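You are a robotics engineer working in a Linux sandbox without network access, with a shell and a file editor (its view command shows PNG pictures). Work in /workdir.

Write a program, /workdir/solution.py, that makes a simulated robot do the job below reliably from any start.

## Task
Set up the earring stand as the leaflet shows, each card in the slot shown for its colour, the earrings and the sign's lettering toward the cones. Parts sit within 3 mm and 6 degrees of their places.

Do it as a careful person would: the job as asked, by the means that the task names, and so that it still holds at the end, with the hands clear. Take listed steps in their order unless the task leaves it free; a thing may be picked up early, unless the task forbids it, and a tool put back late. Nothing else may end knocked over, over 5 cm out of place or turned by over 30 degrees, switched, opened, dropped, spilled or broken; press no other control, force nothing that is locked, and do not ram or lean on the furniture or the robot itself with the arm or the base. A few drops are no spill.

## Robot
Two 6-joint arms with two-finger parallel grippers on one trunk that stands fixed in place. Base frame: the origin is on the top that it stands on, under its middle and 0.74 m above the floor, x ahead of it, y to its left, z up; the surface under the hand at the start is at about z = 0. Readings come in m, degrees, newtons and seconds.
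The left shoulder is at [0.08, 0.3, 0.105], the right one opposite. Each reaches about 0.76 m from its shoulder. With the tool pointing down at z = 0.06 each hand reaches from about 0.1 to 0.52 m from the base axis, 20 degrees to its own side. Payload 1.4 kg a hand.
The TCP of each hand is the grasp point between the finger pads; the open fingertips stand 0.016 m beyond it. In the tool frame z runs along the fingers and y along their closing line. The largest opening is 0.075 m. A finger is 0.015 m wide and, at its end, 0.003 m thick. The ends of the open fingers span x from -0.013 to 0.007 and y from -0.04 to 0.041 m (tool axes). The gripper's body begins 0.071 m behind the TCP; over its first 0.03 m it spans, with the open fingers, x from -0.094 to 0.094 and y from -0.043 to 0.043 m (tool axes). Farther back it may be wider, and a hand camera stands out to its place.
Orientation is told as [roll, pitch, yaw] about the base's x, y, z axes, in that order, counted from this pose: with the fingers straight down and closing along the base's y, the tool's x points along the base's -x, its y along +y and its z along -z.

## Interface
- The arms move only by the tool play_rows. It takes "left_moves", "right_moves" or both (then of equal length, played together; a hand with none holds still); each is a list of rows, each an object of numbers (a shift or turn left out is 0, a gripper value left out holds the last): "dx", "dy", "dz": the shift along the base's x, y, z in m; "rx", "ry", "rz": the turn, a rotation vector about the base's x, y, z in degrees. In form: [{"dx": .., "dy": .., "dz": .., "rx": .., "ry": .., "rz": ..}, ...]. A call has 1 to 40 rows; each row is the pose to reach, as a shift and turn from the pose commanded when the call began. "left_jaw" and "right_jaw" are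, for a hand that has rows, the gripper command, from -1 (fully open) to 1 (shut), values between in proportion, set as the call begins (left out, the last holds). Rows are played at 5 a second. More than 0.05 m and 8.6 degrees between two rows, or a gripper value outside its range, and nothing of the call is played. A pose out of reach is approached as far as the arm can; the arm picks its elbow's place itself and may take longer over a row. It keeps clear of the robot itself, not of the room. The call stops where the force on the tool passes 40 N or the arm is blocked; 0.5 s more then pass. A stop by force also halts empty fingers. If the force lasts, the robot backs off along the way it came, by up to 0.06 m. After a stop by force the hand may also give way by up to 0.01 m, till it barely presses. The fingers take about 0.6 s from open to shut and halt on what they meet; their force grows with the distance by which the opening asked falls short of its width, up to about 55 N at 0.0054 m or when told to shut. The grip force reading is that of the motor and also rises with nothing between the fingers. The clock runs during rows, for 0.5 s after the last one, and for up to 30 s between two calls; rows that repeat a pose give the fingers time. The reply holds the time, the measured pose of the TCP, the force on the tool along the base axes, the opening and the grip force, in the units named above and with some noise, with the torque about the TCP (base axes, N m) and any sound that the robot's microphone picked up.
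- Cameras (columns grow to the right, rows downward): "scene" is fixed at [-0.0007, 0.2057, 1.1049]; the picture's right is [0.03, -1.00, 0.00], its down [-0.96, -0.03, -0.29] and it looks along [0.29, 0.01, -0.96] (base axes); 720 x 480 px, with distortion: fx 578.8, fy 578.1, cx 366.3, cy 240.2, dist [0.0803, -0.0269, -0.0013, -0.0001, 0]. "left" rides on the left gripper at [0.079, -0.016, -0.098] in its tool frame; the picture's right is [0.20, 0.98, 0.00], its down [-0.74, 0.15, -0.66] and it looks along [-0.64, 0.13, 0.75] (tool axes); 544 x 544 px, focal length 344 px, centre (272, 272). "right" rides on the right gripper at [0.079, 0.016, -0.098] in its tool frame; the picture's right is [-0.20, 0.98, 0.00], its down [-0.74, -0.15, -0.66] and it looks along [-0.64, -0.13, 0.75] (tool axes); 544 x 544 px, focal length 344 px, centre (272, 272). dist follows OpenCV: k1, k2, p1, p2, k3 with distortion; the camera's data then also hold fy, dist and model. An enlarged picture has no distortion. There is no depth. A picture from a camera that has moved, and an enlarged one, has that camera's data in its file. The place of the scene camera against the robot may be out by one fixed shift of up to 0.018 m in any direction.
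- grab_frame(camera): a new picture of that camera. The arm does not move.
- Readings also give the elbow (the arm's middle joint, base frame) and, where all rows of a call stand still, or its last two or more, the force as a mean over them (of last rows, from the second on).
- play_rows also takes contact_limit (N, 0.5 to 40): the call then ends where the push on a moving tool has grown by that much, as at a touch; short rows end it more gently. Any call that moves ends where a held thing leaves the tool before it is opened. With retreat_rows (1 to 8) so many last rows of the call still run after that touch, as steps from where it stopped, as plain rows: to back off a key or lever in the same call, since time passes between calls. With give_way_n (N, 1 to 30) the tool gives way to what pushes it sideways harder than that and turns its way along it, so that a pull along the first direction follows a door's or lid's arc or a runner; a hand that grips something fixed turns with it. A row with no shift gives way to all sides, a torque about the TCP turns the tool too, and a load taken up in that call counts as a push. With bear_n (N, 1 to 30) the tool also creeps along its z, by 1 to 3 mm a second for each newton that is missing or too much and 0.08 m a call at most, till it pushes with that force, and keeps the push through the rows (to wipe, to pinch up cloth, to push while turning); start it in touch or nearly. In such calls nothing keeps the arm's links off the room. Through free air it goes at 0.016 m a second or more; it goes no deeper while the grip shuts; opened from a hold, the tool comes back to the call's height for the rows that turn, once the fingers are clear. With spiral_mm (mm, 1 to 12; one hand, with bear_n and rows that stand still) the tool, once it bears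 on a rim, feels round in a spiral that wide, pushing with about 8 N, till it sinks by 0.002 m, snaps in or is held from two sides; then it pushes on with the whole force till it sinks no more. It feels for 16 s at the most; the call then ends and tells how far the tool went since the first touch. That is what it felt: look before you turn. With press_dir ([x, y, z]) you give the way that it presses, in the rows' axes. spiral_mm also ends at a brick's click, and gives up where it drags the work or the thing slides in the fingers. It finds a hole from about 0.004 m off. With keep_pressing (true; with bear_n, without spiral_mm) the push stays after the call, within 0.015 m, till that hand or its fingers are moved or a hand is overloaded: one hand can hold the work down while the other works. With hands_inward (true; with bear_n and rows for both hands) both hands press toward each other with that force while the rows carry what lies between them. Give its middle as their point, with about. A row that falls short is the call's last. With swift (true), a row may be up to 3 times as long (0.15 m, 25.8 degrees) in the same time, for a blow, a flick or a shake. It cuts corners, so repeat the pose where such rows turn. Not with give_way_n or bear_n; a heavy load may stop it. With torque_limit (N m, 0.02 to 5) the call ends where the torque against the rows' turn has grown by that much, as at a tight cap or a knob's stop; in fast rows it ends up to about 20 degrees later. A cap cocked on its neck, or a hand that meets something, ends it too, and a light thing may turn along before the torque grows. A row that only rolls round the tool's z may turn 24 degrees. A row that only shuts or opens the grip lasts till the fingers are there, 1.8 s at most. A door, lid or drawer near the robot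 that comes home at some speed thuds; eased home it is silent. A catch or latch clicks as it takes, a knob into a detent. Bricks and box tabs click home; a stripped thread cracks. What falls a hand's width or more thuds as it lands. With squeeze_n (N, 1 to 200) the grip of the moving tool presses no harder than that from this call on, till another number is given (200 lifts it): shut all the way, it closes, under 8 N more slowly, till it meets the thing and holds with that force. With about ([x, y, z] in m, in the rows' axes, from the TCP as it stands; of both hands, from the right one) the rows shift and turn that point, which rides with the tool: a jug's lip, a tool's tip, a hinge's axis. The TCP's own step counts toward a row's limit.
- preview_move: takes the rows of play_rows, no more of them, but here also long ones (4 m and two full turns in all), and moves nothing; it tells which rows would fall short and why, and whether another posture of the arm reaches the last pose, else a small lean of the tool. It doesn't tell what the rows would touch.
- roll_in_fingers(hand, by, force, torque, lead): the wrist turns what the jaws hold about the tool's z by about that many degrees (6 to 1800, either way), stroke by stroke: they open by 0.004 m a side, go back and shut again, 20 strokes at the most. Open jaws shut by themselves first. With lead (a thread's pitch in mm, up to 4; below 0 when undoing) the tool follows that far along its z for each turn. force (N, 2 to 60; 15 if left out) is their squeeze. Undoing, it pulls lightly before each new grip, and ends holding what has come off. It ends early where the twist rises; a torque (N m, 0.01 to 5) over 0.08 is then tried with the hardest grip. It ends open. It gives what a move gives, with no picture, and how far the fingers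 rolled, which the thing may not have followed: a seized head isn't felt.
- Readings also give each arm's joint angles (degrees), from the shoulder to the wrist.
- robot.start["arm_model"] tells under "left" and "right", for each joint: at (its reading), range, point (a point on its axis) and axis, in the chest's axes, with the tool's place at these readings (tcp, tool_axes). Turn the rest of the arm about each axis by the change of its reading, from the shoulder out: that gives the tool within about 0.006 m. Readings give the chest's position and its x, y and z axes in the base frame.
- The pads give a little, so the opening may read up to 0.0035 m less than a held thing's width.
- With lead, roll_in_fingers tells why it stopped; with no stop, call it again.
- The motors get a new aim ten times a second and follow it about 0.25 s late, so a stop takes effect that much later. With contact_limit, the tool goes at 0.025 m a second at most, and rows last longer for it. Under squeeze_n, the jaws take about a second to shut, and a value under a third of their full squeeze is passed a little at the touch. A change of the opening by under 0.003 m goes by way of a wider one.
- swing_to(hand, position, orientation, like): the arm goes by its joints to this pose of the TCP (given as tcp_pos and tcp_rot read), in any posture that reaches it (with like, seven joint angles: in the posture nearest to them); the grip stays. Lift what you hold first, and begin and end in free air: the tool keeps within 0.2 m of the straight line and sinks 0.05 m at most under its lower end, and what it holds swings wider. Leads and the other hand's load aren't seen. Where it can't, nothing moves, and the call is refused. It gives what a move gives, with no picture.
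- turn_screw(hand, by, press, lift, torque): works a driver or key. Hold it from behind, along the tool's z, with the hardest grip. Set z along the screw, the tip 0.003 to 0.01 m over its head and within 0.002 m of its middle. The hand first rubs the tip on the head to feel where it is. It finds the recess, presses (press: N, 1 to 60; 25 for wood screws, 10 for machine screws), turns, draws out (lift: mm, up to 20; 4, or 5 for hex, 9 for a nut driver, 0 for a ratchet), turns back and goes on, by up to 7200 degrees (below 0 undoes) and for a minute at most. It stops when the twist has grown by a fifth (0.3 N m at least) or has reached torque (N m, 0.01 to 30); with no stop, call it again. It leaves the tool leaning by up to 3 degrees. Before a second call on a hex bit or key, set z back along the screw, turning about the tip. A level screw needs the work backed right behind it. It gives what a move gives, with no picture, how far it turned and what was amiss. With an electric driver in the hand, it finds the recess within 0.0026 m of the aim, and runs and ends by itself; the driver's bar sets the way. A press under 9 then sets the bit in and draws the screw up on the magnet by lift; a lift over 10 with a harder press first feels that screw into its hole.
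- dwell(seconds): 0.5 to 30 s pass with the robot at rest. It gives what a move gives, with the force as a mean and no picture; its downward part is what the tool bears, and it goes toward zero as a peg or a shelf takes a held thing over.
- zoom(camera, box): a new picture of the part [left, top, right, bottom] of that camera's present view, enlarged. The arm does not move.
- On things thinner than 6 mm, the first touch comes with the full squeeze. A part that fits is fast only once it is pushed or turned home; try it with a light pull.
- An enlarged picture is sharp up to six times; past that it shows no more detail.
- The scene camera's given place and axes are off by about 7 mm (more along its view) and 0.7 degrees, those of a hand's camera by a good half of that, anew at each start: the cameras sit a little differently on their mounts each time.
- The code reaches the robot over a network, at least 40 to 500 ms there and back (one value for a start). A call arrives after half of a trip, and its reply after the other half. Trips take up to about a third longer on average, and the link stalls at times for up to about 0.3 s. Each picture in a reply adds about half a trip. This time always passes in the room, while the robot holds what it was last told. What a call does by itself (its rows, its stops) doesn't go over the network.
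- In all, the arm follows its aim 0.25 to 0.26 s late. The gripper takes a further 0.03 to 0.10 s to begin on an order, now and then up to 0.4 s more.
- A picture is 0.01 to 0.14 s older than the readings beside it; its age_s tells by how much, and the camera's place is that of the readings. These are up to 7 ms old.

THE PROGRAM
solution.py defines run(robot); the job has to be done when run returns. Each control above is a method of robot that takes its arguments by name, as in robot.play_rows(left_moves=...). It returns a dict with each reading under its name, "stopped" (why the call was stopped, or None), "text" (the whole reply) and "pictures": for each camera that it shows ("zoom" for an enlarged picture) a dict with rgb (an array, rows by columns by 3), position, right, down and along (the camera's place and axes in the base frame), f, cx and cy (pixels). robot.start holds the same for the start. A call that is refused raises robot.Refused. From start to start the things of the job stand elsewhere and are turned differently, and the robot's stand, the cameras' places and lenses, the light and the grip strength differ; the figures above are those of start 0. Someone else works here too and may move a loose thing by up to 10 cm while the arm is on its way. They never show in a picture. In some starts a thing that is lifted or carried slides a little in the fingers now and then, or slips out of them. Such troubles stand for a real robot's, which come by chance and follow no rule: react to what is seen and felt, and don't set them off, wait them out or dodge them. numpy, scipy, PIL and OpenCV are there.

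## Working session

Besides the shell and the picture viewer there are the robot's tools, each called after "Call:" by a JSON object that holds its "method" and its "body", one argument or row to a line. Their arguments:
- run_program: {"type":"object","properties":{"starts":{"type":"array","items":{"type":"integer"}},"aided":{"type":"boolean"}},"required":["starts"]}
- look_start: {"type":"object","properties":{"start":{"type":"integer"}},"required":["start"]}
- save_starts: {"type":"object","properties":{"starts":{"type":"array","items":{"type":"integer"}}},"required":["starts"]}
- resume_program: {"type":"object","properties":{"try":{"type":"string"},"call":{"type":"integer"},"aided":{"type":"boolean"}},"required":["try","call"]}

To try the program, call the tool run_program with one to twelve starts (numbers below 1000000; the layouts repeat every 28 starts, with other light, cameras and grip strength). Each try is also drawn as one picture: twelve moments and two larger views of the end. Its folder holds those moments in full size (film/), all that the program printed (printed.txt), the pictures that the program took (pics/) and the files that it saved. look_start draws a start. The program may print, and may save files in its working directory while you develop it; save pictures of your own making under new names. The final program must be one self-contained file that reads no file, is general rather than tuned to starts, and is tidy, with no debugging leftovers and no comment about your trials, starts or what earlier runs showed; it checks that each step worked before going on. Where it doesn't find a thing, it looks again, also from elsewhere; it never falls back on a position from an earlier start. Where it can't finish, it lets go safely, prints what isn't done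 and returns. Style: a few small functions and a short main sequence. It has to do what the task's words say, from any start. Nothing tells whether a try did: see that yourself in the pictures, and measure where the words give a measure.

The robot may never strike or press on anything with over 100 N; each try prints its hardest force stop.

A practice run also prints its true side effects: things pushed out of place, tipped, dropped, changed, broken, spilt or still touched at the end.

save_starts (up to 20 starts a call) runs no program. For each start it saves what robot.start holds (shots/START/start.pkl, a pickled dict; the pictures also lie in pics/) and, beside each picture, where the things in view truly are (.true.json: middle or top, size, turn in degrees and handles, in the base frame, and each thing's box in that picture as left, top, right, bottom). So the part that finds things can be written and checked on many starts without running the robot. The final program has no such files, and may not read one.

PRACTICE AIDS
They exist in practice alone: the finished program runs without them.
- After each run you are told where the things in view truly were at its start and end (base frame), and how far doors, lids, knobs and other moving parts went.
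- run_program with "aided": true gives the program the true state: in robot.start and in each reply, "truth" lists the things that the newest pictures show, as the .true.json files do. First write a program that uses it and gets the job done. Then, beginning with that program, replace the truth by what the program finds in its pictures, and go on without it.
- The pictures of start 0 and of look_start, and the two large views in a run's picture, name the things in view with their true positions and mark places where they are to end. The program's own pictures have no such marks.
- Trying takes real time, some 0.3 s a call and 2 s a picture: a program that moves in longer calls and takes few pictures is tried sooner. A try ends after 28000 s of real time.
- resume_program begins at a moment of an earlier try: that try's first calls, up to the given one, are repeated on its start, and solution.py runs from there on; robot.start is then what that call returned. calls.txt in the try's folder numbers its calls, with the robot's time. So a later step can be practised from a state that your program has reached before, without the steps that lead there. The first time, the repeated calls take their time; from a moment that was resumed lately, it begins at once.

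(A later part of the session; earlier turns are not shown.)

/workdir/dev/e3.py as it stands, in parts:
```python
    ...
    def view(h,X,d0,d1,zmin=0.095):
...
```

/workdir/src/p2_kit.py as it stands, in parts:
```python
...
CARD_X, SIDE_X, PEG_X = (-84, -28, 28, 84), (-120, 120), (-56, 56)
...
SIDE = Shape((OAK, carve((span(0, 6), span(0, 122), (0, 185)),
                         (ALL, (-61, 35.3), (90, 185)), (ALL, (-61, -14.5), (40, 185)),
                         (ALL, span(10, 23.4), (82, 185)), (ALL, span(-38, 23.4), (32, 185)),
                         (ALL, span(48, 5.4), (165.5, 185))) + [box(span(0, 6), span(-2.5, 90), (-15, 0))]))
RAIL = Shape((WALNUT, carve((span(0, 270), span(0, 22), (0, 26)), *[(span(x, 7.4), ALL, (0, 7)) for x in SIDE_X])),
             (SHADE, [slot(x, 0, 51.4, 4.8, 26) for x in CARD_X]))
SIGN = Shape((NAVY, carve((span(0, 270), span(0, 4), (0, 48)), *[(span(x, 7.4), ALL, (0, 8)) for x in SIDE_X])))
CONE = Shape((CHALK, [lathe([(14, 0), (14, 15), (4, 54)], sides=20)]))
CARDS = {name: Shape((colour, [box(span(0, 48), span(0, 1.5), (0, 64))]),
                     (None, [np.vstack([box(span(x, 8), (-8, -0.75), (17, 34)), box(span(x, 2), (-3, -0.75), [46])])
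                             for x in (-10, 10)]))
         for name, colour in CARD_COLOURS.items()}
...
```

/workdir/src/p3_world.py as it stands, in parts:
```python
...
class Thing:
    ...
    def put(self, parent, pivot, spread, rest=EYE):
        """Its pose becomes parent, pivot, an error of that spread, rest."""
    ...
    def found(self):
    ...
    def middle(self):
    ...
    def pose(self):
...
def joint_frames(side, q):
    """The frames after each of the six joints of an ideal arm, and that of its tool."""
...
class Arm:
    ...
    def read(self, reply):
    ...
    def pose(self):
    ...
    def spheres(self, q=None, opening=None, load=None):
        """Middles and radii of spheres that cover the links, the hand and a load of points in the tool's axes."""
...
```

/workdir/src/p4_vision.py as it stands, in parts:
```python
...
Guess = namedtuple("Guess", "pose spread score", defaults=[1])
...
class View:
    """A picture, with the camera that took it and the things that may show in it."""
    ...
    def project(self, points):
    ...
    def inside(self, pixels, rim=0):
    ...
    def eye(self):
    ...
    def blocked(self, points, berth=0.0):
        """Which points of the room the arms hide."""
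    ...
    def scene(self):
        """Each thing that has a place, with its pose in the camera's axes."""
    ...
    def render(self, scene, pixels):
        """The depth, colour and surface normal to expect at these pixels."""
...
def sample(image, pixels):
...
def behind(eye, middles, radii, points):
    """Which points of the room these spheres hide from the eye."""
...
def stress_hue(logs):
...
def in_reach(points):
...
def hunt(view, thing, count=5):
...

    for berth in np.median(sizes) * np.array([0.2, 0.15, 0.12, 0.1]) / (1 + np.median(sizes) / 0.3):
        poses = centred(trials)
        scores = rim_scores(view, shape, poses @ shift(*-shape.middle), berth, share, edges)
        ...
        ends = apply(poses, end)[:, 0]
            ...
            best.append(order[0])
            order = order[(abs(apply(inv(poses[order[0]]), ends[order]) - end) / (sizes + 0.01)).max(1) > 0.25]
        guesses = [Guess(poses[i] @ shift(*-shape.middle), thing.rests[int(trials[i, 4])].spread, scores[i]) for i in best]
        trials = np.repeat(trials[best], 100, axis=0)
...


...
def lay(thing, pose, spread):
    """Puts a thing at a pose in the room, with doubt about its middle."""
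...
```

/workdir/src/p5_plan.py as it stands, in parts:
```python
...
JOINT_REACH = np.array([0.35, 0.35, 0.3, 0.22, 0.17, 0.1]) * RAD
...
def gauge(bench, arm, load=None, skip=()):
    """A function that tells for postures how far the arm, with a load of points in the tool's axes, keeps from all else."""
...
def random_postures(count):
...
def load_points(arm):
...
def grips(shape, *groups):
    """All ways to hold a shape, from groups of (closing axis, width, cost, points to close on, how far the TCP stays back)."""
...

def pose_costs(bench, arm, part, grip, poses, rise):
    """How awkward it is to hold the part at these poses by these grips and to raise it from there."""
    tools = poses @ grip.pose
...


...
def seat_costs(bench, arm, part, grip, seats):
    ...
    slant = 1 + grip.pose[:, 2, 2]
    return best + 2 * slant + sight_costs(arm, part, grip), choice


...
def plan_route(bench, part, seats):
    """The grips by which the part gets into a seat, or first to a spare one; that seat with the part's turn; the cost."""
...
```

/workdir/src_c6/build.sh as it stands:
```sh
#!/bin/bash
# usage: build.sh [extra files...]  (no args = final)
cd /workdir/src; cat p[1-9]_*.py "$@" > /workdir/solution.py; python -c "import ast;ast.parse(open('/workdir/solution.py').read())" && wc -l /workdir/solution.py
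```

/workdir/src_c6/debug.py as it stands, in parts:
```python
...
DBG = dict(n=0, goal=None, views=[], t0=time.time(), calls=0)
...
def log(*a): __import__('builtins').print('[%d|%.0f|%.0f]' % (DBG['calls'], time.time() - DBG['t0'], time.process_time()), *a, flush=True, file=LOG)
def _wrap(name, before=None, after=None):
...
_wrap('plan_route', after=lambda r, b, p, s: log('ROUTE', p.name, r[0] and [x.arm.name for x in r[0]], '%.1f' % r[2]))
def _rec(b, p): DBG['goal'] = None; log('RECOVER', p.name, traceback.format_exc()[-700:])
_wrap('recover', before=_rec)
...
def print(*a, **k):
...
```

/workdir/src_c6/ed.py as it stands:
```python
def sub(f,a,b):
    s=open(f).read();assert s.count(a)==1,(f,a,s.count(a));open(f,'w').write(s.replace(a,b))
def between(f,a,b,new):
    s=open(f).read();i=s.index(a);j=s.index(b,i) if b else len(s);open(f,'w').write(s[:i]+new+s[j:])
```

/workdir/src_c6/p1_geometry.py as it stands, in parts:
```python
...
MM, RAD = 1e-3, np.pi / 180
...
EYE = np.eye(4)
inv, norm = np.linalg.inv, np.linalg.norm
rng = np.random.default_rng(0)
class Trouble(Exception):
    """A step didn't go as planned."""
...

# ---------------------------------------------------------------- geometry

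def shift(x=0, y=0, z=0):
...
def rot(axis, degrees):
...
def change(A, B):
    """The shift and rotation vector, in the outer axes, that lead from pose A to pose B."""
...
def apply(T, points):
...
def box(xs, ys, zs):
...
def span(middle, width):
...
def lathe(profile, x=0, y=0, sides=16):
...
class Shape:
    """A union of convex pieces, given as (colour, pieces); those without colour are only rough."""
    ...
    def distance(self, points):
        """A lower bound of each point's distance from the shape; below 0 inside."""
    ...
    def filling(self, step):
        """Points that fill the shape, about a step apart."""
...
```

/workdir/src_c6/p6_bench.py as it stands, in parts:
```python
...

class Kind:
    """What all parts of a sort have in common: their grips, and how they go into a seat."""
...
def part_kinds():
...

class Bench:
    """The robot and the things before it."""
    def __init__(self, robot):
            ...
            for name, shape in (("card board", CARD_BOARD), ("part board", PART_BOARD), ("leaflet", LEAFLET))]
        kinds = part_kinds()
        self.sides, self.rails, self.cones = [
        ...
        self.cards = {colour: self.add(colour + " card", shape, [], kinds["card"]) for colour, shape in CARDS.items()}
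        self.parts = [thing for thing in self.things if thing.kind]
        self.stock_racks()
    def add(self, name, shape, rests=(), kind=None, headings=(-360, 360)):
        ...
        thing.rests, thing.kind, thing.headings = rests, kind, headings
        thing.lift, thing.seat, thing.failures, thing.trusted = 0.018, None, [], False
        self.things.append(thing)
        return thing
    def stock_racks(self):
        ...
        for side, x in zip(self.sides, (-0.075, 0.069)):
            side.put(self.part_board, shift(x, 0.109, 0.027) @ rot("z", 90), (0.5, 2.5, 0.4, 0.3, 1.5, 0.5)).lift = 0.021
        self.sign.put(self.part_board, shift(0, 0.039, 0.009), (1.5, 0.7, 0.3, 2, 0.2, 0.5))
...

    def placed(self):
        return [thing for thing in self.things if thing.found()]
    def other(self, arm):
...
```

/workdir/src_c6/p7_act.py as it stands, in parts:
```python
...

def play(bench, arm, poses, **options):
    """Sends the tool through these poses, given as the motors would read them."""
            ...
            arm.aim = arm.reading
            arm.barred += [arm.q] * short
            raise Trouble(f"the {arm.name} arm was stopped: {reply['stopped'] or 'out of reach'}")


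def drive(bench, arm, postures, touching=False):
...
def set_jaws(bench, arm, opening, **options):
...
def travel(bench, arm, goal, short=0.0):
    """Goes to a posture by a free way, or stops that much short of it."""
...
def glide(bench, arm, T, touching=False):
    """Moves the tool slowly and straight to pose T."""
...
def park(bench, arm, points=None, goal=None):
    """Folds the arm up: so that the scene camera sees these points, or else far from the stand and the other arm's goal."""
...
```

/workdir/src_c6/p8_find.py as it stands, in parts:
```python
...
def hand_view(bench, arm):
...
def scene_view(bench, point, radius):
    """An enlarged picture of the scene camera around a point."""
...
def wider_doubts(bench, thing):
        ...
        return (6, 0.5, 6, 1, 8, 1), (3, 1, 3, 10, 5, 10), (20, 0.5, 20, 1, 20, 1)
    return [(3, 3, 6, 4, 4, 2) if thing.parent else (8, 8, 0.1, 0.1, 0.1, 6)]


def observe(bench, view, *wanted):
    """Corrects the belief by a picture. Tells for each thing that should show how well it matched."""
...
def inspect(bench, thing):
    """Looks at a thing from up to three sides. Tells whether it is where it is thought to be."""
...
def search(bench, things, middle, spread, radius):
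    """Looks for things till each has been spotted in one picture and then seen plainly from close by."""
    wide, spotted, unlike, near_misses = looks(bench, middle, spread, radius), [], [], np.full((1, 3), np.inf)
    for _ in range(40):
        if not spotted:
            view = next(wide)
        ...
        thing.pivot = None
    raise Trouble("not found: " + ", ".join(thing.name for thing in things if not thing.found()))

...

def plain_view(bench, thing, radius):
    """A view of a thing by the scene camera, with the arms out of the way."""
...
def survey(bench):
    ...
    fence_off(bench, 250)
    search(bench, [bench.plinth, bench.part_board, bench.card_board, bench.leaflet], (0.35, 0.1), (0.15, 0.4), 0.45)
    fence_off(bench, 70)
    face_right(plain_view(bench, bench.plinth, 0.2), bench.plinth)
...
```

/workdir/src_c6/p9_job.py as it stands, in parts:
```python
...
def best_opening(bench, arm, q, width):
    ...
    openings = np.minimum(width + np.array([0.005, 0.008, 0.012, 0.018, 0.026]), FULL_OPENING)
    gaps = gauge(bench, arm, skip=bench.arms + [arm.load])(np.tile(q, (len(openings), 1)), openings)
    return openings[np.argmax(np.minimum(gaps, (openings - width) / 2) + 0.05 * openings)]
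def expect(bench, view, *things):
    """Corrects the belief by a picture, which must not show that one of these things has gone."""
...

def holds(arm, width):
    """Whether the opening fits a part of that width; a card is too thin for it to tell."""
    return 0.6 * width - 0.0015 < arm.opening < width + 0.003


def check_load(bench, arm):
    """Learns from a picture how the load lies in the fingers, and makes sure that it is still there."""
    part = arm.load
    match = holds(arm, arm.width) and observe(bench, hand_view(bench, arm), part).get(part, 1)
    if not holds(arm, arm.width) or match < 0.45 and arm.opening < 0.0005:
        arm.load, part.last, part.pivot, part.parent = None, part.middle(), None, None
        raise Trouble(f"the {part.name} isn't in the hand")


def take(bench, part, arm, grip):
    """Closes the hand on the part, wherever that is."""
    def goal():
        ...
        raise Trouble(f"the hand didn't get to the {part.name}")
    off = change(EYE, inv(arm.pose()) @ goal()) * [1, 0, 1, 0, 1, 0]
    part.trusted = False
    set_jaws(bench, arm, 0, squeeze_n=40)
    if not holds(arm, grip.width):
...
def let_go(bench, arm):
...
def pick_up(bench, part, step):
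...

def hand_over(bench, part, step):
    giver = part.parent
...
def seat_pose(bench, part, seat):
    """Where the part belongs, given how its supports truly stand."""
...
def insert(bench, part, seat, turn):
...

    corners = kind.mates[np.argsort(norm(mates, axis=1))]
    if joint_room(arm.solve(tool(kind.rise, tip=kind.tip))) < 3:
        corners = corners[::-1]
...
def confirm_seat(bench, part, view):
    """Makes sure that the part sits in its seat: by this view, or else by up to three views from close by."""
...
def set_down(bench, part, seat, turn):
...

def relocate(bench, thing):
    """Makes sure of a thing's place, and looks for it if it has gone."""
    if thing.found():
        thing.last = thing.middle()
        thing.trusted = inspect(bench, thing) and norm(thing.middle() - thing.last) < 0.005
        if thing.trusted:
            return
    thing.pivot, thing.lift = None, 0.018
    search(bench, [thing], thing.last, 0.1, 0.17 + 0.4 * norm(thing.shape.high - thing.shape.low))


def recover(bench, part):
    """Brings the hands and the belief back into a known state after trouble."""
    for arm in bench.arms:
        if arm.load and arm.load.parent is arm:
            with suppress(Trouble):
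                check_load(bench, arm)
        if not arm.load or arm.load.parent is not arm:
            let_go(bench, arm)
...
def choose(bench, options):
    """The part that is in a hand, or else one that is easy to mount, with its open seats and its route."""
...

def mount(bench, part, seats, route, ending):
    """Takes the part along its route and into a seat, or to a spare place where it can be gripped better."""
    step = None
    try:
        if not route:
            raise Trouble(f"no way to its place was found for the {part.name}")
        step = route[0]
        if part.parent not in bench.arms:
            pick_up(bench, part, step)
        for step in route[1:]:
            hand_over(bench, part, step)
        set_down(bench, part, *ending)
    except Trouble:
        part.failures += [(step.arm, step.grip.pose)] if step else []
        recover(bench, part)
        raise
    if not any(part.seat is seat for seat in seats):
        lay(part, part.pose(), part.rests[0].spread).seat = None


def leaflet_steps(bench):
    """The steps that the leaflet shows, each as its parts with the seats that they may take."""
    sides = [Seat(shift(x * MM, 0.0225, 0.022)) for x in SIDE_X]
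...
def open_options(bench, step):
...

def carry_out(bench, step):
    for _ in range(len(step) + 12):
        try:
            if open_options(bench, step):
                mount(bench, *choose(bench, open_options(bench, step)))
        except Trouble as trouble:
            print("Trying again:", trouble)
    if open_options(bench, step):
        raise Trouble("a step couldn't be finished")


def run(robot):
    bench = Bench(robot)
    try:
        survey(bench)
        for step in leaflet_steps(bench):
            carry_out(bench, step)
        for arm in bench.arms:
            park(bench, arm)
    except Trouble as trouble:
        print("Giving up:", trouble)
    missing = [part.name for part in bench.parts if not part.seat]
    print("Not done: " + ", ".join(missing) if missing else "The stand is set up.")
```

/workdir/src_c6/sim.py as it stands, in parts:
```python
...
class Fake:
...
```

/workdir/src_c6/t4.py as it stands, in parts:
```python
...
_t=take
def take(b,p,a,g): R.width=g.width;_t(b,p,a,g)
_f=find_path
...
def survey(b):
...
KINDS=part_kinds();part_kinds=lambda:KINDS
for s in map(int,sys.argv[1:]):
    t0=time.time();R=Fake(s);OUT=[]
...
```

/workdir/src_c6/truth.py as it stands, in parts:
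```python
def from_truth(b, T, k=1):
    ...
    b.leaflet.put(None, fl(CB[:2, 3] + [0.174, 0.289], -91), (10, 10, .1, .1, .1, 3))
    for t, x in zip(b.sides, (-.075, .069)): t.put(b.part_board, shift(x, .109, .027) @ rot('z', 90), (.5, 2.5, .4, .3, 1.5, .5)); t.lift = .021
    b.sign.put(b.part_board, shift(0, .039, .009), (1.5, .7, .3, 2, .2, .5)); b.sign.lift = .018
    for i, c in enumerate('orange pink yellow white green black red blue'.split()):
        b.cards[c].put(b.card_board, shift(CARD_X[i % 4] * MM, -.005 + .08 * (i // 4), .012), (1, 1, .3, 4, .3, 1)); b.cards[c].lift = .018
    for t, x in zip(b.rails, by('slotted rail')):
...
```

View /workdir/v/a.png

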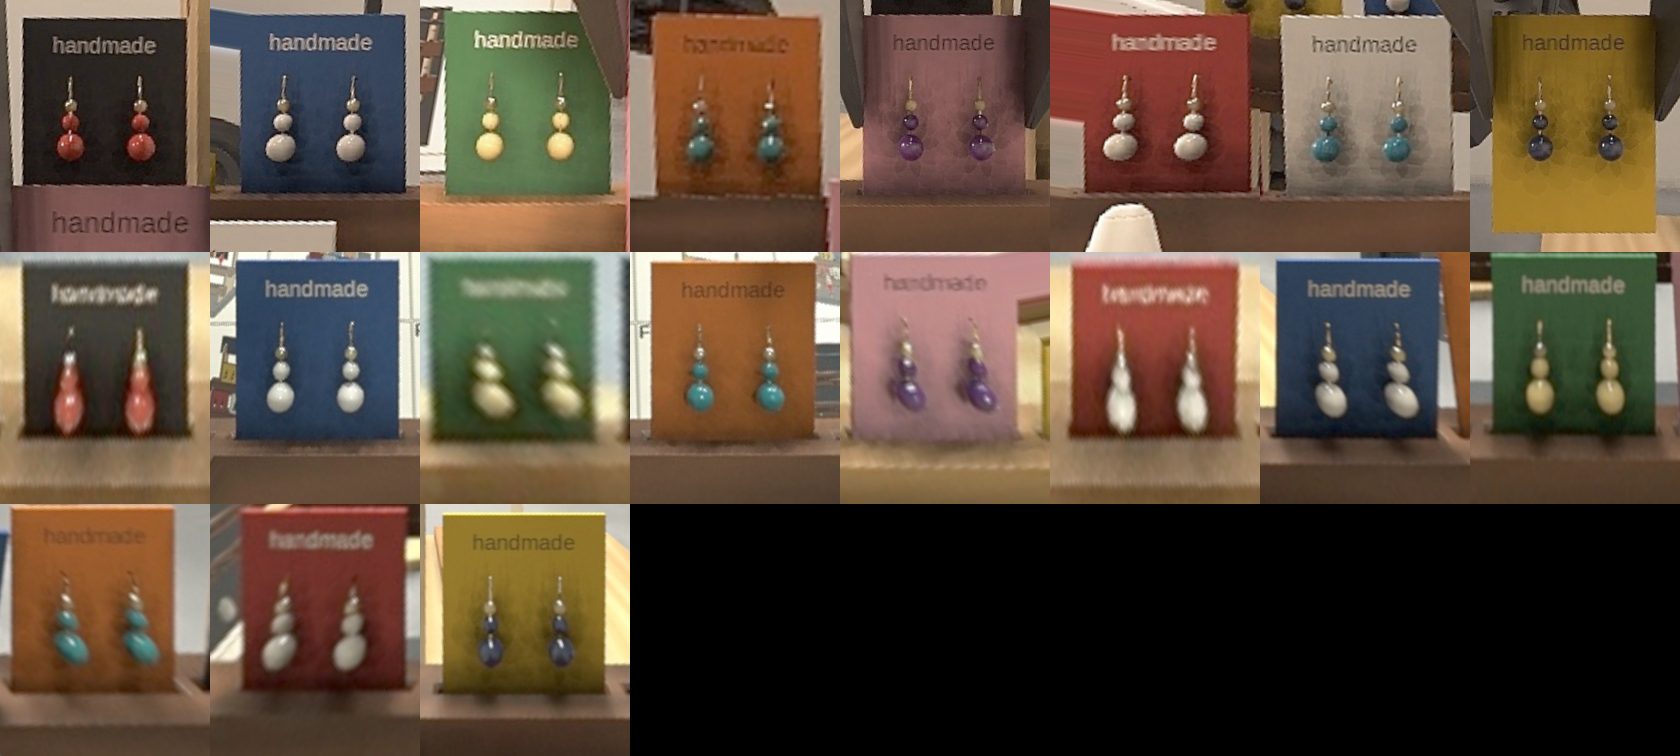

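View /workdir/v/b.png

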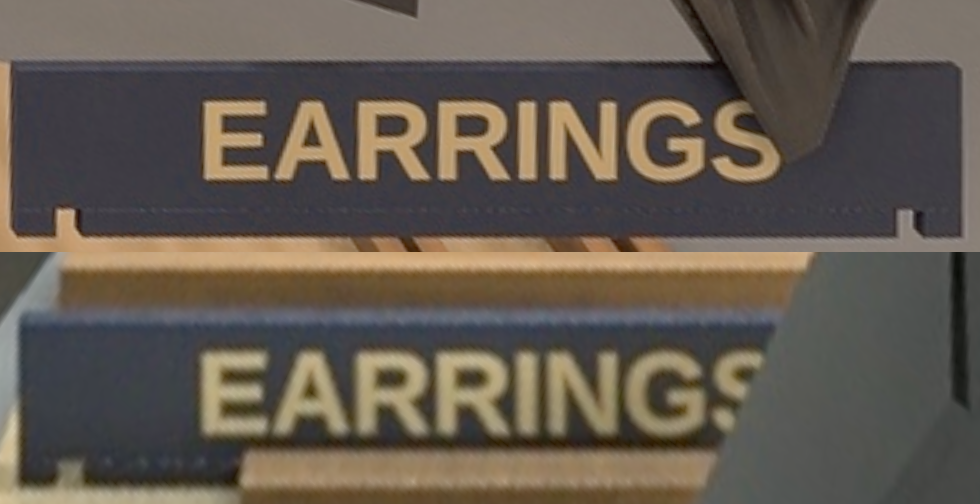

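```bash
cd /workdir/src; cat > /tmp/e2.py <<'E'
exec(open('ed.py').read())
sub('p1_geometry.py','''# ---------------------------------------------------------------- geometry''','''class NotFound(Trouble):
    """A long search has come to nothing."""


# ---------------------------------------------------------------- geometry''')
# vision
sub('p4_vision.py','''            order = order[(abs(apply(inv(poses[order[0]]), ends[order]) - end) / (sizes + 0.01)).max(1) > 0.25]
''','''            apart = (abs(apply(inv(poses[order[0]]), ends[order]) - end) / (sizes + 0.01)).max(1)
            order = order[(apart > 0.25) | (trials[order, 4] != trials[order[0], 4])]
''')
open('p4_vision.py','a').write('''

def mark_score(view, marks, pose):
    """How plainly the marks of a part at that pose stand out from the face around them; 0 if they can't show."""
    points, on = apply(pose, np.vstack([marks.on, marks.off]) * MM), np.arange(len(marks.on) + len(marks.off)) < len(marks.on)
    local, sight = apply(inv(view.camera.pose()), points), view.eye() - points.mean(0)
    pixels = view.project(local)
    k = view.inside(pixels) & ~view.blocked(points) & (view.render(view.scene(), pixels)[0] > local[:, 2] - 0.015)
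    if sight @ pose[:3, :3] @ marks.facing < 0.55 * norm(sight) or min(k[on].mean(), k[~on].mean()) < 0.4:
        return 0
    logs = stress_hue(np.log(sample(view.image, pixels) + 15))
    odd = norm(logs - np.median(logs[k & ~on], axis=0), axis=1).clip(0, 1)
    return odd[k & on].mean() - odd[k & ~on].mean() - 0.15
''')
# bench
between('p6_bench.py','class Kind:','class Bench:','''Marks = namedtuple("Marks", "facing on off flips")


class Kind:
    """What all parts of a sort have in common: their grips, how they go into a seat, and how they may lie after a fall."""

    def __init__(self, shape, holds, mates, depth, turns, play, falls, marks=None, rub=(1.5, 4, 1.5, 6), tip=0, stands=False):
        self.filling, self.grips, self.falls, self.marks = shape.filling(0.014), grips(shape, *holds), falls, marks
        self.mates, self.depth, self.rise = np.array(mates) * MM, depth * MM, (depth + 5) * MM
        self.turns, self.play, self.rub, self.tip, self.stands = turns, np.array(play), rub, tip, stands


def flips(height, *turns):
    return [shift(z=height * MM) @ turn @ shift(z=-height * MM) for turn in (EYE, *turns)]


def lying(tilt, *ways):
    return [Guess(shift(z=height * MM) @ turn, (4, 4, 3, tilt, tilt, 5)) for height, turn in ways]


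FIXTURES = Shape((None, [lathe([(60, 0), (60, 60), (32, 110)])] + [box((15, 105), span(y, 204), (0, 14)) for y in (-300, 300)]))
FLAT = Guess(EYE, (8, 8, 0.05, 0.02, 0.02, 3))
RAIL_RESTS = [Guess(EYE, (5, 5, 3, 1.5, 1.5, 2))]
CONE_RESTS = [Guess(EYE, (4, 4, 2, 0.3, 0.3, 0)), Guess(shift(z=0.016) @ rot("x", 104), (4, 4, 2, 3, 3, 8))]
ALONG_X, ALONG_Y, ALONG_Z = rot("z", 90), EYE, rot("x", 90)
HALF_TURNS, LENGTHWISE = [rot(axis, 180) for axis in "xyz"], range(-100, 101, 20)


def side_kind():
    points = [(0, 48, h) for h in (152, 130, 108)] + [(0, 52, 85), (0, 52, 55), (0, 52, 25), (0, 30, 78), (0, 10, 70),
                                                      (0, -6, 78), (0, -6, 52), (0, -38, 24), (0, -54, 26), (0, 0, -6)]
    holds = [(ALONG_X, 6, 0, points, 0), (ALONG_Y, 25.7, 25, [(0, 48.2, h) for h in (102, 125, 150)], 15.5),
             (ALONG_Z, 40, 30, [(0, -56, 20)], 15.5)]
    return Kind(SIDE, holds, [(0, -47.5, -15), (0, 42.5, -15)], 15, [(EYE, 0)], (0.4, 0.7, 0.3, 0.3, 1, 0.4),
                lying(4, (3, rot("y", 90)), (3, rot("y", -90))), rub=(4, 6, 8), tip=5)


def rail_kind():
    holds = [(ALONG_Y, 22, 0, box(LENGTHWISE, [0], (21, 5)), 0), (ALONG_Z, 26, 2, box(LENGTHWISE, (-8, 8), [13]), 0),
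             *[(rot("x", skew), 27, 15, box(LENGTHWISE, [-skew / 7], [25]), 3) for skew in (-20, 20)]]
    slots = np.add.outer(CARD_X, (-15, 0, 15)).ravel()
    marks = Marks((0, 0, 1), box(slots, [0], [26]), box(slots, (-7, 7), [26]), flips(13, *rot("x", [90, 180, 270])))
    return Kind(RAIL, holds, box(SIDE_X, [0], [0]), 15, [(EYE, 0), (rot("z", 180), 0)], (0.8, 0.6, 0.5, 1, 0.2, 0.3),
                lying(3, (0, EYE), (11, rot("x", 90)), (26, rot("x", 180))), marks, stands=True)


def card_kind():
    holds = [(ALONG_Y, 1.5, 0, np.vstack([box((-16, 0, 16), [0], (62, 2)), box((-22, 22), [0], (57, 9))]), 0),
             *[(ALONG_X, 48, cost, box([0], [0], (20, 40, 56)), back) for back, cost in ((0, 4), (11, 4), (17.5, 25))],
             *[(ALONG_Z, 64, cost, [(0, 0, 32)], back) for back, cost in ((11, 5), (17.5, 27))]]
    marks = Marks((0, -1, 0), box((-12.2, -7.8, 7.8, 12.2), [-4.5], (24, 25.5, 27)), box((-20, 0, 20), [-1], range(20, 45, 4)), flips(32, *HALF_TURNS))
    return Kind(CARDS["red"], holds, box((-24, 24), [0], [0]), 12, [(EYE, 0), (rot("x", 4), 1), (rot("x", -4), 1)],
                (1, 0.7, 0.5, 4, 0.4, 1), lying(8, (0.8, rot("x", -90)), (8, rot("x", 90))), marks)


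def sign_kind():
    holds = [(ALONG_Y, 4, 0, box(range(-120, 121, 20), [0], (40, 8)), 0),
             *[(ALONG_Z, 48, cost, box(LENGTHWISE, [0], [24]), back) for back, cost in ((0, 4), (11, 4), (16.3, 25))]]
    marks = Marks((0, -1, 0), *[box(range(-80, 81, 4), [-2], heights) for heights in ((35, 37), (11, 13))], flips(24, *HALF_TURNS))
    return Kind(SIGN, holds, box(SIDE_X, [0], [0]), 20, [(EYE, 0)], (0.8, 0.5, 0.5, 2, 0.2, 0.3), lying(4, (2, rot("x", -90))), marks)


def cone_kind():
    holds = [(rot("z", angle), width, cost, [(0, 0, h)], back) for angle in range(0, 180, 10)
             for h, back, width, cost in ((11, 6, 28, 0), (11, 10, 28, 0.5), (9, 12.5, 28, 2), (17, 12.5, 28, 2), (28, 12, 23, 4))]
    return Kind(CONE, holds, [(0, 0, 0)], 14, [(rot("z", angle), 0) for angle in range(0, 360, 20)],
                (1, 1, 0.3, 0.5, 0.5, 0), CONE_RESTS, stands=True)


''')
between('p6_bench.py','        kinds = part_kinds()','        self.parts = ','''        self.sides = [self.add("side", SIDE, [], kind) for kind in [side_kind()] * 2]
        self.rails = [self.add("rail", RAIL, RAIL_RESTS, kind) for kind in [rail_kind()] * 2]
        self.cones = [self.add("cone", CONE, CONE_RESTS, kind) for kind in [cone_kind()] * 2]
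        self.sign, kind = self.add("sign", SIGN, [], sign_kind()), card_kind()
        self.cards = {colour: self.add(colour + " card", shape, [], kind) for colour, shape in CARDS.items()}
''')
sub('p6_bench.py','''        thing.lift, thing.seat, thing.failures, thing.trusted = 0.018, None, [], False
''','''        thing.seat, thing.slots, thing.failures, thing.trusted, thing.fallen = None, [], [], False, False
''')
sub('p6_bench.py','(0.5, 2.5, 0.4, 0.3, 1.5, 0.5)).lift = 0.021','(0.5, 2.5, 0.4, 0.3, 1.5, 0.5))')
sub('p6_bench.py','''    def placed(self):''','''    def lift(self, part):
        """How far a part must be raised to come free."""
        return part.kind.rise + MM if part.parent and part.parent is not self.part_board or part in self.sides else 0.018

    def placed(self):''')
E
python /tmp/e2.py; grep -n "\.lift" p*.py
```

```text
p5_plan.py:279:        start = pose_costs(bench, arm, part, grip, part.pose(), part.lift) + grip.cost + failure_costs(arm, part, grip)
p5_plan.py:307:                costs[j, k] = 7 + grip.cost + pose_costs(bench, arm, part, grip, bench.plinth.pose() @ spare.pose, part.lift)
p9_job.py:72:    glide(bench, step.arm, shift(z=part.lift) @ step.arm.pose())
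p9_job.py:176:    part.seat, part.lift = seat, part.kind.rise
p9_job.py:190:    thing.pivot, thing.lift = None, 0.018
```

```bash
cd /workdir/src; cat > /tmp/e3.py <<'E'
exec(open('ed.py').read())
between('p6_bench.py','    def lift(self, part):','    def placed(self):','')
s=open('p5_plan.py').read().replace('part.lift','part.kind.rise');open('p5_plan.py','w').write(s)
sub('p9_job.py','shift(z=part.lift)','shift(z=part.kind.rise + MM)')
sub('p9_job.py','''    part.seat, part.lift = seat, part.kind.rise
''','''    part.seat, bench.plinth.trusted = seat, False
''')
# loss of a load
sub('p7_act.py','''def play(bench, arm, poses, **options):''','''def lose_load(arm):
    part = arm.load
    arm.load, part.last, part.pivot, part.parent = None, part.middle(), None, None


def play(bench, arm, poses, **options):''')
sub('p7_act.py','''            arm.barred += [arm.q] * short
''','''            arm.barred += [arm.q] * short
            if arm.load and arm.load.parent is arm and "left the tool" in (reply["stopped"] or ""):
                lose_load(arm)
''')
between('p9_job.py','def holds(arm, width):','def take(','''def holds(arm, width):
    """Whether the opening fits a part of that width; a card is too thin for it to tell."""
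    return 0.6 * width - 0.0015 < arm.opening < 1.1 * width + 0.003


def check_load(bench, arm):
    """Learns from a picture how the load lies in the fingers, and makes sure that it is still there."""
    part = arm.load
    match = observe(bench, hand_view(bench, arm), part) if holds(arm, arm.width) else None
    if match is None or match.get(part, 1) < 0.25 and arm.opening < 0.0005:
        lose_load(arm)
        raise Trouble(f"the {part.name} isn't in the hand")
    return match


''')
sub('p9_job.py','''    off = change(EYE, inv(arm.pose()) @ goal())''','''    if part.shape.distance(grip.pose[None, :3, 3])[0] > 0.012:  # a flat thing is gripped with the fingertips on the ground
        glide(bench, arm, goal() @ shift(z=0.007), touching=True)
    off = change(EYE, inv(arm.pose()) @ goal())''')
sub('p9_job.py','''    part.trusted = False
    set_jaws''','''    part.trusted, part.slots = False, [part.pose()] * bool(part.parent and part.parent not in bench.arms)
    set_jaws''')
sub('p9_job.py','''        check_load(bench, arm)
        expect(bench, scene_view(bench, part.middle(), 0.17), bench.plinth)
''','''        unsure = check_load(bench, arm).get(bench.plinth, 0) < 0.8
        expect(bench, scene_view(bench, part.middle(), 0.17), *[bench.plinth] * int(unsure))
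''')
sub('p9_job.py','''    corners = kind.mates[np.argsort(norm(mates, axis=1))]
''','''    part.slots.append(seat_pose(bench, part, seat))
    corners = kind.mates[np.argsort(norm(mates, axis=1))]
''')
sub('p9_job.py','''def hand_over(bench, part, step):''','''def display(bench, arm, facing):
    """Holds the load above the table so that the scene camera looks at it from this direction."""
    q, view = random_postures(60000), View(bench.overview, bench.camera, [], [])
    poses = arm.base.pose() @ joint_frames(arm.side, q)[-1] @ inv(arm.pose()) @ arm.load.pose() @ shift(*arm.load.shape.middle)
    local = inv(view.camera.pose()) @ poses
    costs = 5 * (local[:, :3, :3] @ facing * local[:, :3, 3]).sum(1) / norm(local[:, :3, 3], axis=1)
    costs += norm((q - arm.q) * JOINT_REACH, axis=1) + 3 * poses[:, 2, 3]
    costs += 9 * ~(view.inside(view.project(local[:, :3, 3]), 60) & in_reach(poses[:, :3, 3]))
    k = np.argsort(costs)[:1500]
    k = k[gauge(bench, arm, load_points(arm))(q[k]) >= 0.03][:40]
    for i in k:
        points = apply(poses[i], arm.load.shape.grid - arm.load.shape.middle)
        costs[i] += 6 * sum(behind(view.eye(), *spheres, points).mean() for spheres in (arm.spheres(q[i]), bench.other(arm).spheres()))
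    travel(bench, arm, q[k[costs[k].argmin()]])


def turn_right(bench, part):
    """Shows a part that had fallen to the cameras till its marks tell which way round it is."""
    arm, marks = part.parent, part.kind.marks
    view, scores = hand_view(bench, arm), np.zeros(len(marks.flips))
    for _ in range(7):
        observe(bench, view, part)
        scores += [mark_score(view, marks, part.pose() @ flip) for flip in marks.flips]
        flip = marks.flips[np.argmax(scores + 0.02 * rng.random(len(scores)))]
        if scores.max() > max(np.sort(scores)[-2], 0) + 0.12:
            part.rest, part.fallen = part.rest @ flip, False
            return
        display(bench, arm, flip[:3, :3] @ marks.facing)
        view = scene_view(bench, part.middle(), 0.02 + norm(part.shape.high - part.shape.low) / 2)
    raise Trouble(f"it can't be told which way round the {part.name} is")


def hand_over(bench, part, step):''')
between('p9_job.py','def relocate(','def recover(','''def relocate(bench, thing):
    """Makes sure of a thing's place. If it has gone, tries the slots that it was near, and then looks all around."""
    fallen = thing.kind and (thing.parent or not thing.found())
    if thing.found():
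        thing.last = thing.middle()
        thing.trusted = inspect(bench, thing) and (fallen or norm(thing.middle() - thing.last) < 0.005)
        if thing.trusted:
            return
    for pose in thing.slots:
        if norm(thing.put(bench.table, pose, (2, 2, 2, 4, 2, 2)).middle() - thing.last) < 0.06 and inspect(bench, thing):
            return
    thing.pivot, thing.slots = None, []
    if fallen:
        thing.rests, thing.fallen = thing.kind.falls, bool(thing.kind.marks)
    search(bench, [thing], thing.last, 0.1, 0.17 + 0.4 * norm(thing.shape.high - thing.shape.low))


''')
between('p9_job.py','def mount(','def leaflet_steps(','''def mount(bench, part, seats, route, ending):
    """Takes the part along its route and into a seat, or to a spare place where it can be gripped better."""
    step = route[0] if route else None
    try:
        if route and part.parent not in bench.arms:
            pick_up(bench, part, step)
        if part.fallen and part.parent in bench.arms:
            return turn_right(bench, part)
        if not route:
            raise Trouble(f"no way to its place was found for the {part.name}")
        for step in route[1:]:
            hand_over(bench, part, step)
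        set_down(bench, part, *ending)
    except FAULTS as trouble:
        print("Trying again:", trouble)
        part.failures += [(step.arm, step.grip.pose)] if step else []
        return recover(bench, part)
    if not any(part.seat is seat for seat in seats):
        lay(part, part.pose(), FLAT.spread).seat = None


''')
between('p9_job.py','def carry_out(',None,'''def carry_out(bench, step):
    patience = len(step) + 16
    while open_options(bench, step):
        if patience <= 0:
            raise Trouble("a step couldn't be finished")
        try:
            patience -= 1
            mount(bench, *choose(bench, open_options(bench, step)))
        except FAULTS as trouble:
            print("Trying again:", trouble)
            patience -= 8 * isinstance(trouble, NotFound)


def review(bench):
    """Looks over the finished stand. Tells whether every part still sits in its place."""
    view = plain_view(bench, bench.plinth, 0.24)
    match = observe(bench, view)
    for part in [part for part in bench.parts if match.get(part, 1) < 0.5]:
        try:
            confirm_seat(bench, part, view)
        except Trouble as trouble:
            print("Checking again:", trouble)
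            if not part.seat:
                relocate(bench, part)
    return all(part.seat for part in bench.parts)


def put_aside(bench, arm):
    """Lowers the load onto a free place and lets it go."""
    q, load = random_postures(60000), load_points(arm)
    points = apply(arm.base.pose() @ joint_frames(arm.side, q)[-1], load[::len(load) // 20 + 1])
    k = np.argsort(points[..., 2].mean(1) + 9 * ((points[..., 2].min(1) < 0.02) | ~in_reach(points).all(1)))[:2000]
    clearance = gauge(bench, arm, load)
    travel(bench, arm, q[k[np.argmax(clearance(q[k]) > 0.015)]])
    for _ in range(3):
        glide(bench, arm, shift(z=0.002 - clearance(arm.q[None])[0]) @ arm.pose(), touching=True)
    lay(arm.load, arm.load.pose(), FLAT.spread)
    let_go(bench, arm)


def clear_hands(bench):
    for arm in bench.arms:
        with suppress(*FAULTS):
            if arm.load:
                put_aside(bench, arm)
            park(bench, arm)


def run(robot):
    bench = Bench(robot)
    steps = leaflet_steps(bench)
    try:
        survey(bench)
        for _ in range(3):
            for step in steps:
                carry_out(bench, step)
            if review(bench):
                break
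    except FAULTS as trouble:
        print("Giving up:", trouble)
    clear_hands(bench)
    missing = [part.name for part in bench.parts if not part.seat]
    print("Not done: " + ", ".join(missing) if missing else "The stand is set up.")
''')
sub('p1_geometry.py','''    """A long search has come to nothing."""

''','''    """A long search has come to nothing."""


FAULTS = (Trouble, ValueError, IndexError)  # the last two: a fit or a plan had nothing to work on

''')
sub('p8_find.py','''    raise Trouble("not found: "''','''    raise NotFound("not found: "''')
sub('p8_find.py','''    return [(3, 3, 6, 4, 4, 2) if thing.parent else (8, 8, 0.1, 0.1, 0.1, 6)]
''','''    if thing.parent:
        return [(3, 3, 6, 4, 4, 2)] * bool(thing.seat or thing.failures)
    return [(8, 8, 0.1, 0.1, 0.1, 6)]
''')
sub('p8_find.py','''    search(bench, [bench.plinth, bench.part_board, bench.card_board, bench.leaflet], (0.35, 0.1), (0.15, 0.4), 0.45)
''','''    search(bench, [bench.plinth, bench.part_board, bench.card_board], (0.33, 0.1), (0.15, 0.4), 0.45)
    find_leaflet(bench)
''')
sub('p8_find.py','''def plain_view(''','''def find_leaflet(bench):
    """Looks for the leaflet, first of all behind the boards."""
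    x, y, _ = (bench.card_board.middle() + bench.part_board.middle()) / 2 + [0.18, 0, 0]
    if not inspect(bench, lay(bench.leaflet, shift(x, y) @ rot("z", -90), (15, 25, *FLAT.spread[2:]))):
        bench.leaflet.pivot = None
        search(bench, [bench.leaflet], (x, y), 0.15, 0.3)


def plain_view(''')
E
python /tmp/e3.py; sed -i 's/; t.lift = .021//; s/; b.sign.lift = .018//; s/; b.cards\[c\].lift = .018//' truth.py; sed -i 's/^KINDS=.*/for _n in ("side","rail","card","sign","cone"): globals()[_n+"_kind"]=(lambda k:lambda:k)(globals()[_n+"_kind"]())/' t4.py; ./build.sh; export OMP_NUM_THREADS=1; (timeout 550 python t4.py 14 3 | cut -c1-400 &  timeout 550 python t4.py 13 17 | cut -c1-400; wait)
```

```text
2026 /workdir/solution.py
The stand is set up.
14 86 1755 203 sid:l26 sid:l2 sid:l1 rai:l3 rai:rl10 yel:r4 blu:r3 ora:r1 bla:r4 red:r2 whi:r3 gre:r1 pin:r1 sig:l6 con:r3 con:rl14
3 100 1859 219   FAIL path ['hand_over', 'take', 'take'] left None  | right -2 [-40.83  -9.04 111.2    0.36 -12.01  29.96]
Trying again: the goal is blocked
3 112 1897 223   FAIL path ['hand_over', 'take', 'take'] left None  | right -2 [-19.8  -22.95 115.77  12.61 -18.55  13.15]
Trying again: the goal is blocked
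3 125 1935 227   FAIL path ['hand_over', 'take', 'take'] left None  | right -2 [-40.75  -8.93 111.4    0.08 -12.21  30.15]
Trying again: the goal is blocked
3 139 1973 231   FAIL path ['hand_over', 'take', 'take'] left None  | right -2 [-19.83 -22.88 115.66  12.66 -18.56  13.12]
Trying again: the goal is blocked
3 152 2011 235   FAIL path ['hand_over', 'take', 'take'] left None  | right -2 [-40.76  -8.9  111.34   0.1  -12.24  30.12]
Trying again: the goal is blocked
3 166 2049 239   FAIL path ['hand_over', 'take', 'take'] left None  | right -2 [-19.84 -22.85 115.61  12.68 -18.56  13.1 ]
Trying again: the goal is blocked
The stand is set up.
3 192 2743 304 sid:l28 sid:l3 sid:l4 rai:l3 rai:l2 yel:l2 blu:rlrl20 ora:l1 bla:l2 red:l1 whi:l2 gre:l1 pin:l1 sig:lrl14 con:rl14 con:r4 con:rl14 con:rl24 con:rl@33 con:rl@39 con:rl@47 con:rl@53 con:rlrlrlr48
13 68 405 43   FAIL path ['carry_out', 'mount', 'hand_over'] left rail leaflet 12 |  [-40.19 -40.16 144.59 -41.03 -32.19  90.81]
13 68 405 43   slow 45 left rail [11.52 40.  ] hand_over
Trying again: no free way was found
13 75 406 44   slow 6 left rail [11.52 40.  ] park
The stand is set up.
13 143 2076 221 sid:l28 sid:l1 sid:l1 rai:lr31 rai:l2 rai:lrl35 rai:l@13 rai:l3 yel:rl16 blu:r3 ora:l5 bla:r5 red:l5 whi:l2 gre:r3 pin:r1 sig:lr9 con:l3 con:l3
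The stand is set up.
17 137 3122 319 sid:lr36 sid:l0 sid:l3 rai:l3 rai:l3 yel:lrl13 blu:rlrl21 ora:lrl16 bla:rlrl21 bla:rlrl24 red:l10 whi:lrl18 gre:lrl17 pin:l8 gre:lrl17 sig:l1 con:r@15 con:l3 con:r@15 con:l3
```

```bash
cd /workdir/src; cat > /tmp/e4.py <<'E'
exec(open('ed.py').read())
sub('p9_job.py','skip=bench.arms + [arm.load])(np.tile','skip=[arm.load])(np.tile')
sub('p9_job.py','''    if part.shape.distance(grip.pose[None, :3, 3])[0] > 0.012:  # a flat thing is gripped with the fingertips on the ground
''','''    if shallow(part, grip):
''')
sub('p5_plan.py','''def pose_costs(''','''def shallow(part, grip):
    """Which grips hold by the very fingertips; these are set on the ground to take a flat thing up."""
    return part.shape.distance(grip.pose[..., :3, 3].reshape(-1, 3)) > 0.012


def pose_costs(''')
sub('p5_plan.py','return best + 2 * slant + sight_costs','return best + 2 * slant + 20 * shallow(part, grip) + sight_costs')
sub('p8_find.py','''    for _ in range(40):
        if not spotted:''','''    for _ in range(16 + 10 * len(things)):
        if not spotted:''')
E
python /tmp/e4.py; cat > drops.py <<'E'

# ================= DROP TESTS
import random
DROP = dict(plan={}, rnd=None, name=None)
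ODDS = dict(side=0.12, rail=0.15, card=0.4, sign=0.6, cone=0.3)
_follow = follow
def follow(b, arm, path, gaps):
    part = arm.load
    if part and part.parent is arm and len(path) > 12:
        if not DROP['rnd']: DROP['rnd'] = random.Random(int(b.plinth.pose()[0, 3] * 1e6))
        if part not in DROP['plan']:
            DROP['plan'][part] = 1
            if DROP['rnd'].random() < ODDS[part.name.split()[-1]]:
                n = DROP['rnd'].randint(3, len(path) - 1)
                _follow(b, arm, path[:n], gaps[:n])
                log('DROP', part.name, 'at', part.middle() * 1e3, n, len(path)); DROP['name'] = part.name
                set_jaws(b, arm, min(0.075, arm.opening + 0.02)); set_jaws(b, arm, 0)
                lose_load(arm); raise Trouble('test drop')
    return _follow(b, arm, path, gaps)
def carry_out(b, step):
    step = list(step)
    for _ in range(len(step) + 22):
        opts = open_options(b, step)
        if not opts: return
        c = choose(b, opts); bad = False
        try: mount(b, *c)
        except FAULTS as t: print('Trying again:', repr(t)); bad = isinstance(t, NotFound)
        c[0].tries = getattr(c[0], 'tries', 0) + 1
        if not c[0].seat and (bad or c[0].tries > 6):
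            print('SKIPPED', c[0].name); step = [s for s in step if s[0] is not c[0]]
            for a in b.arms:
                if a.load: put_aside(b, a)
            if c[0].name in ('side', 'rail'): raise Trouble('structure')
def review(b, _r=review):
    parts = b.parts; b.parts = [p for p in parts if p.seat]; log('REVIEW'); _r(b); b.parts = parts; return True
E
cat >> debug.py <<'E'
_wrap('mark_score', after=lambda r, *a: log('     mark %.2f' % r))
_wrap('relocate', before=lambda b, t: (DBG.update(watch=t.name), log('RELOCATE', t.name)))
_wrap('review', before=lambda b: log('REVIEW'))
class _Spy:
    def __init__(s, r): s.r = r
    def __getattr__(s, k):
        f = getattr(s.r, k)
        if k not in ('grab_frame', 'zoom'): return f
        def g(**a):
            r = f(**a); T = r.get('truth') or []; T = T['things'] if isinstance(T, dict) else T
            for t in T:
                if DBG.get('watch') and all(w in t['name'] for w in DBG['watch'].split()):
                    line = ' '.join(str(t.get(k)) for k in ('name', 'centre', 'yaw', 'tilt', 'foot_top_z'))
                    if line not in DBG.setdefault('told', set()) and t['centre'][2] < .2: DBG['told'].add(line); log('      TRUTH', line)
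            return r
        return g
_run2 = run
def run(robot): _run2(_Spy(robot))
E
sed -i "s/^def _rec(b, p): DBG\['goal'\] = None; log('RECOVER', p.name, traceback.format_exc()\[-700:\])/def _rec(b, p): DBG['goal'] = None; log('RECOVER', p.name, [(f.name, f.lineno) for f in traceback.extract_tb(__import__('sys').exc_info()[2])][-6:])/" debug.py
cat > t5.py <<'E'
# dry run: routes for fallen parts
exec(open('/workdir/src/t4.py').read().split('for s in map')[0])
for s in map(int,sys.argv[1:]):
    t0=time.time();R=Fake(s);OUT=[];b=Bench(R);survey(b);steps=leaflet_steps(b)
    for (p,se),k in zip([steps[0][0],steps[0][1],steps[1][0],steps[2][1]],(0,1,0,0)): p.put(b.plinth,se[k].pose,p.kind.play);p.seat=se[k]
    for part,seats,n in [(*steps[3][1],0),(*steps[4][2],1),(*steps[5][0],0),(*steps[2][1],1),(*steps[2][1],2),(*steps[0][0],0)]:
        old=part.seat;part.seat=None;part.pivot=None
        if part.name=='side': b.rails[0].pivot=b.rails[1].pivot=None;b.rails[0].seat=b.rails[1].seat=None;seats=seats[:1]
        while 1:
            T=shift(*rng.uniform((.15,-.3),(.45,.5)),rng.choice([0,.009]))@rot('z',rng.uniform(0,360))@part.kind.falls[n].pose;P=apply(T,part.kind.filling)
            d=min(t.shape.distance(apply(inv(t.pose()),P+[0,0,.003])).min() for t in b.placed())
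            if 0<d<.004: break
        lay(part,T,FLAT.spread);t0=time.time();r=plan_route(b,part,seats);log(part.name,n,part.middle(),OUT[-1],r[0] and [(x.grip.width*1e3,bool(shallow(part,x.grip))) for x in r[0]])
        if r[0]:
            pick_up(b,part,r[0][0])
            if part.kind.marks:
                for f in part.kind.marks.flips[:2]: display(b,part.parent,f[:3,:3]@part.kind.marks.facing);e=b.camera.pose()[:3,3]-part.middle();log('  shown',(part.pose()@f)[:3,:3]@part.kind.marks.facing@e/norm(e),part.middle())
            put_aside(b,part.parent);log('  aside',part.middle(),apply(part.pose(),part.shape.corners)[:,2].min())
        part.pivot=None
        if old: part.put(b.plinth,old.pose,part.kind.play);part.seat=old
        for a in b.arms: park(b,a)
E
export OMP_NUM_THREADS=1; (timeout 550 python t5.py 0 2>&1| cut -c1-300 &  timeout 550 python t5.py 5 2>&1 | cut -c1-300; wait)
```

```text
5 1 36 4 blue card 0 [0.4  0.   0.01] blu:rl13 [(np.float64(48.0), False), (np.float64(1.5), False)]
5 4 111 14   shown 0.9680891164663245 [ 0.56 -0.37  0.13]
5 5 137 16   shown 0.7908269833335035 [ 0.01 -0.5   0.43]
5 7 176 22   aside [ 0.25 -0.38  0.01] 0.001379831137013841
5 1 190 23 green card 1 [ 0.14 -0.02  0.  ] gre:rl12 [(np.float64(48.0), False), (np.float64(1.5), False)]
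5 4 274 30   shown 0.8313701449156641 [ 0.   -0.51  0.39]
5 6 303 32   shown 0.9469933953193911 [ 0.31 -0.42  0.08]
5 9 332 38   aside [ 0.36 -0.43  0.01] 0.0018906070204410541
5 1 354 39 sign 0 [ 0.17 -0.19  0.01] sig:rl15 [(np.float64(48.0), False), (np.float64(4.0), False)]
5 5 425 45   shown 0.993067369268135 [ 0.4  -0.29  0.11]
5 8 461 47   shown 0.9958079141370603 [ 0.03 -0.54  0.49]
5 11 515 54   aside [ 0.22 -0.17  0.03] 0.00828012842178208
5 4 538 55 rail 1 [0.26 0.47 0.02] rai:lr17 [(np.float64(26.000000000000004), False), (np.float64(22.0), False)]
5 8 590 62   shown 0.9581642511051603 [0.32 0.36 0.17]
5 12 623 63   shown 0.9269303625114879 [0.1  0.04 0.31]
5 17 678 70   aside [0.17 0.42 0.03] 0.010427705565999739
5 3 698 71 rail 2 [0.28 0.03 0.01] rai:rl10 [(np.float64(22.0), False), (np.float64(22.0), False)]
5 8 787 78   shown 0.9109605619007523 [ 0.02 -0.52  0.47]
5 12 806 79   shown 0.9839039893799273 [ 0.23 -0.51  0.27]
5 16 847 86   aside [ 0.2  -0.2   0.03] 0.0020863612245939356
5 1 873 87 side 0 [0.26 0.43 0.01] sid:lr35 [(np.float64(25.7), True), (np.float64(6.0), False)]
5 4 926 99   aside [0.34 0.51 0.02] 0.00503549048917022
0 1 36 4 blue card 0 [0.21 0.03 0.01] blu:r34 [(np.float64(48.0), False)]
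0 3 110 14   shown 0.9714001483129128 [0.16 0.09 0.11]
0 4 142 16   shown 0.9537120334650168 [ 0.17 -0.07  0.54]
0 7 186 23   aside [ 0.23 -0.27  0.02] 0.0008777234397451122
0 1 210 24 green card 1 [ 0.18 -0.26  0.  ] gre:rl13 [(np.float64(48.0), False), (np.float64(1.5), False)]
0 4 280 31   shown 0.9476758099420527 [ 0.14 -0.05  0.51]
0 5 313 33   shown 0.9920072863874705 [ 0.15 -0.18  0.08]
0 7 340 39   aside [ 0.17 -0.26  0.01] 0.0019264662650112768
0 1 358 40 sign 0 [0.17 0.38 0.01] sig:l9 [(np.float64(48.0), False)]
0 5 415 46   shown 0.9792907907271008 [0.06 0.47 0.13]
0 8 454 48   shown 0.8715051771510314 [0.06 0.09 0.44]
0 11 506 55   aside [0.17 0.5  0.02] 0.019817677586089457
0 4 519 56 rail 1 [ 0.35 -0.3   0.01] rai:rl11 [(np.float64(26.000000000000004), False), (np.float64(22.0), False)]
0 8 594 63   shown 0.9888500566488017 [0.24 0.05 0.19]
0 10 610 64   shown 0.9885946945365969 [ 0.13 -0.03  0.6 ]
0 15 654 70   aside [ 0.27 -0.19  0.03] 0.010898157171414995
0 4 675 71 rail 2 [ 0.27 -0.27  0.02] rai:rl7 [(np.float64(22.0), False), (np.float64(22.0), False)]
0 9 751 77   shown 0.9536175012166518 [ 0.14 -0.05  0.51]
0 11 772 78   shown 0.9974987255852658 [0.21 0.06 0.15]
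0 15 811 84   aside [ 0.19 -0.26  0.02] 0.0020068922445215034
0 1 828 85 side 0 [ 0.09 -0.28  0.01] sid:lrl46 [(np.float64(40.0), False), (np.float64(6.0), False), (np.float64(6.0), False)]
0 55 912 92   FAIL path ['<module>', 'put_aside'] left side own -24  | part board 18 [  5.86 -26.   142.21  70.73  38.61  97.93]
0 55 912 92   slow 51 left side [-23.82  17.5 ] put_aside
Traceback (most recent call last):
  File "/workdir/src/t5.py", line 18, in <module>
    put_aside(b,part.parent);log('  aside',part.middle(),apply(part.pose(),part.shape.corners)[:,2].min())
    ~~~~~~~~~^^^^^^^^^^^^^^^
  File "/workdir/src/p9_job.py", line 336, in put_aside
    travel(bench, arm, q[k[np.argmax(clearance(q[k]) > 0.015)]])
    ~~~~~~^^^^^^^^^^^^^^^^^^^^^^^^^^^^^^^^^^^^^^^^^^^^^^^^^^^^^^
  File "/workdir/src/p7_act.py", line 75, in travel
    path, gaps = find_path(bench, arm, goal)
                 ~~~~~~~~~^^^^^^^^^^^^^^^^^^
  File "<string>", line 11, in find_path
  File "/workdir/src/p5_plan.py", line 152, in find_path
    raise NoWay("no free way was found")
NoWay: no free way was found
```

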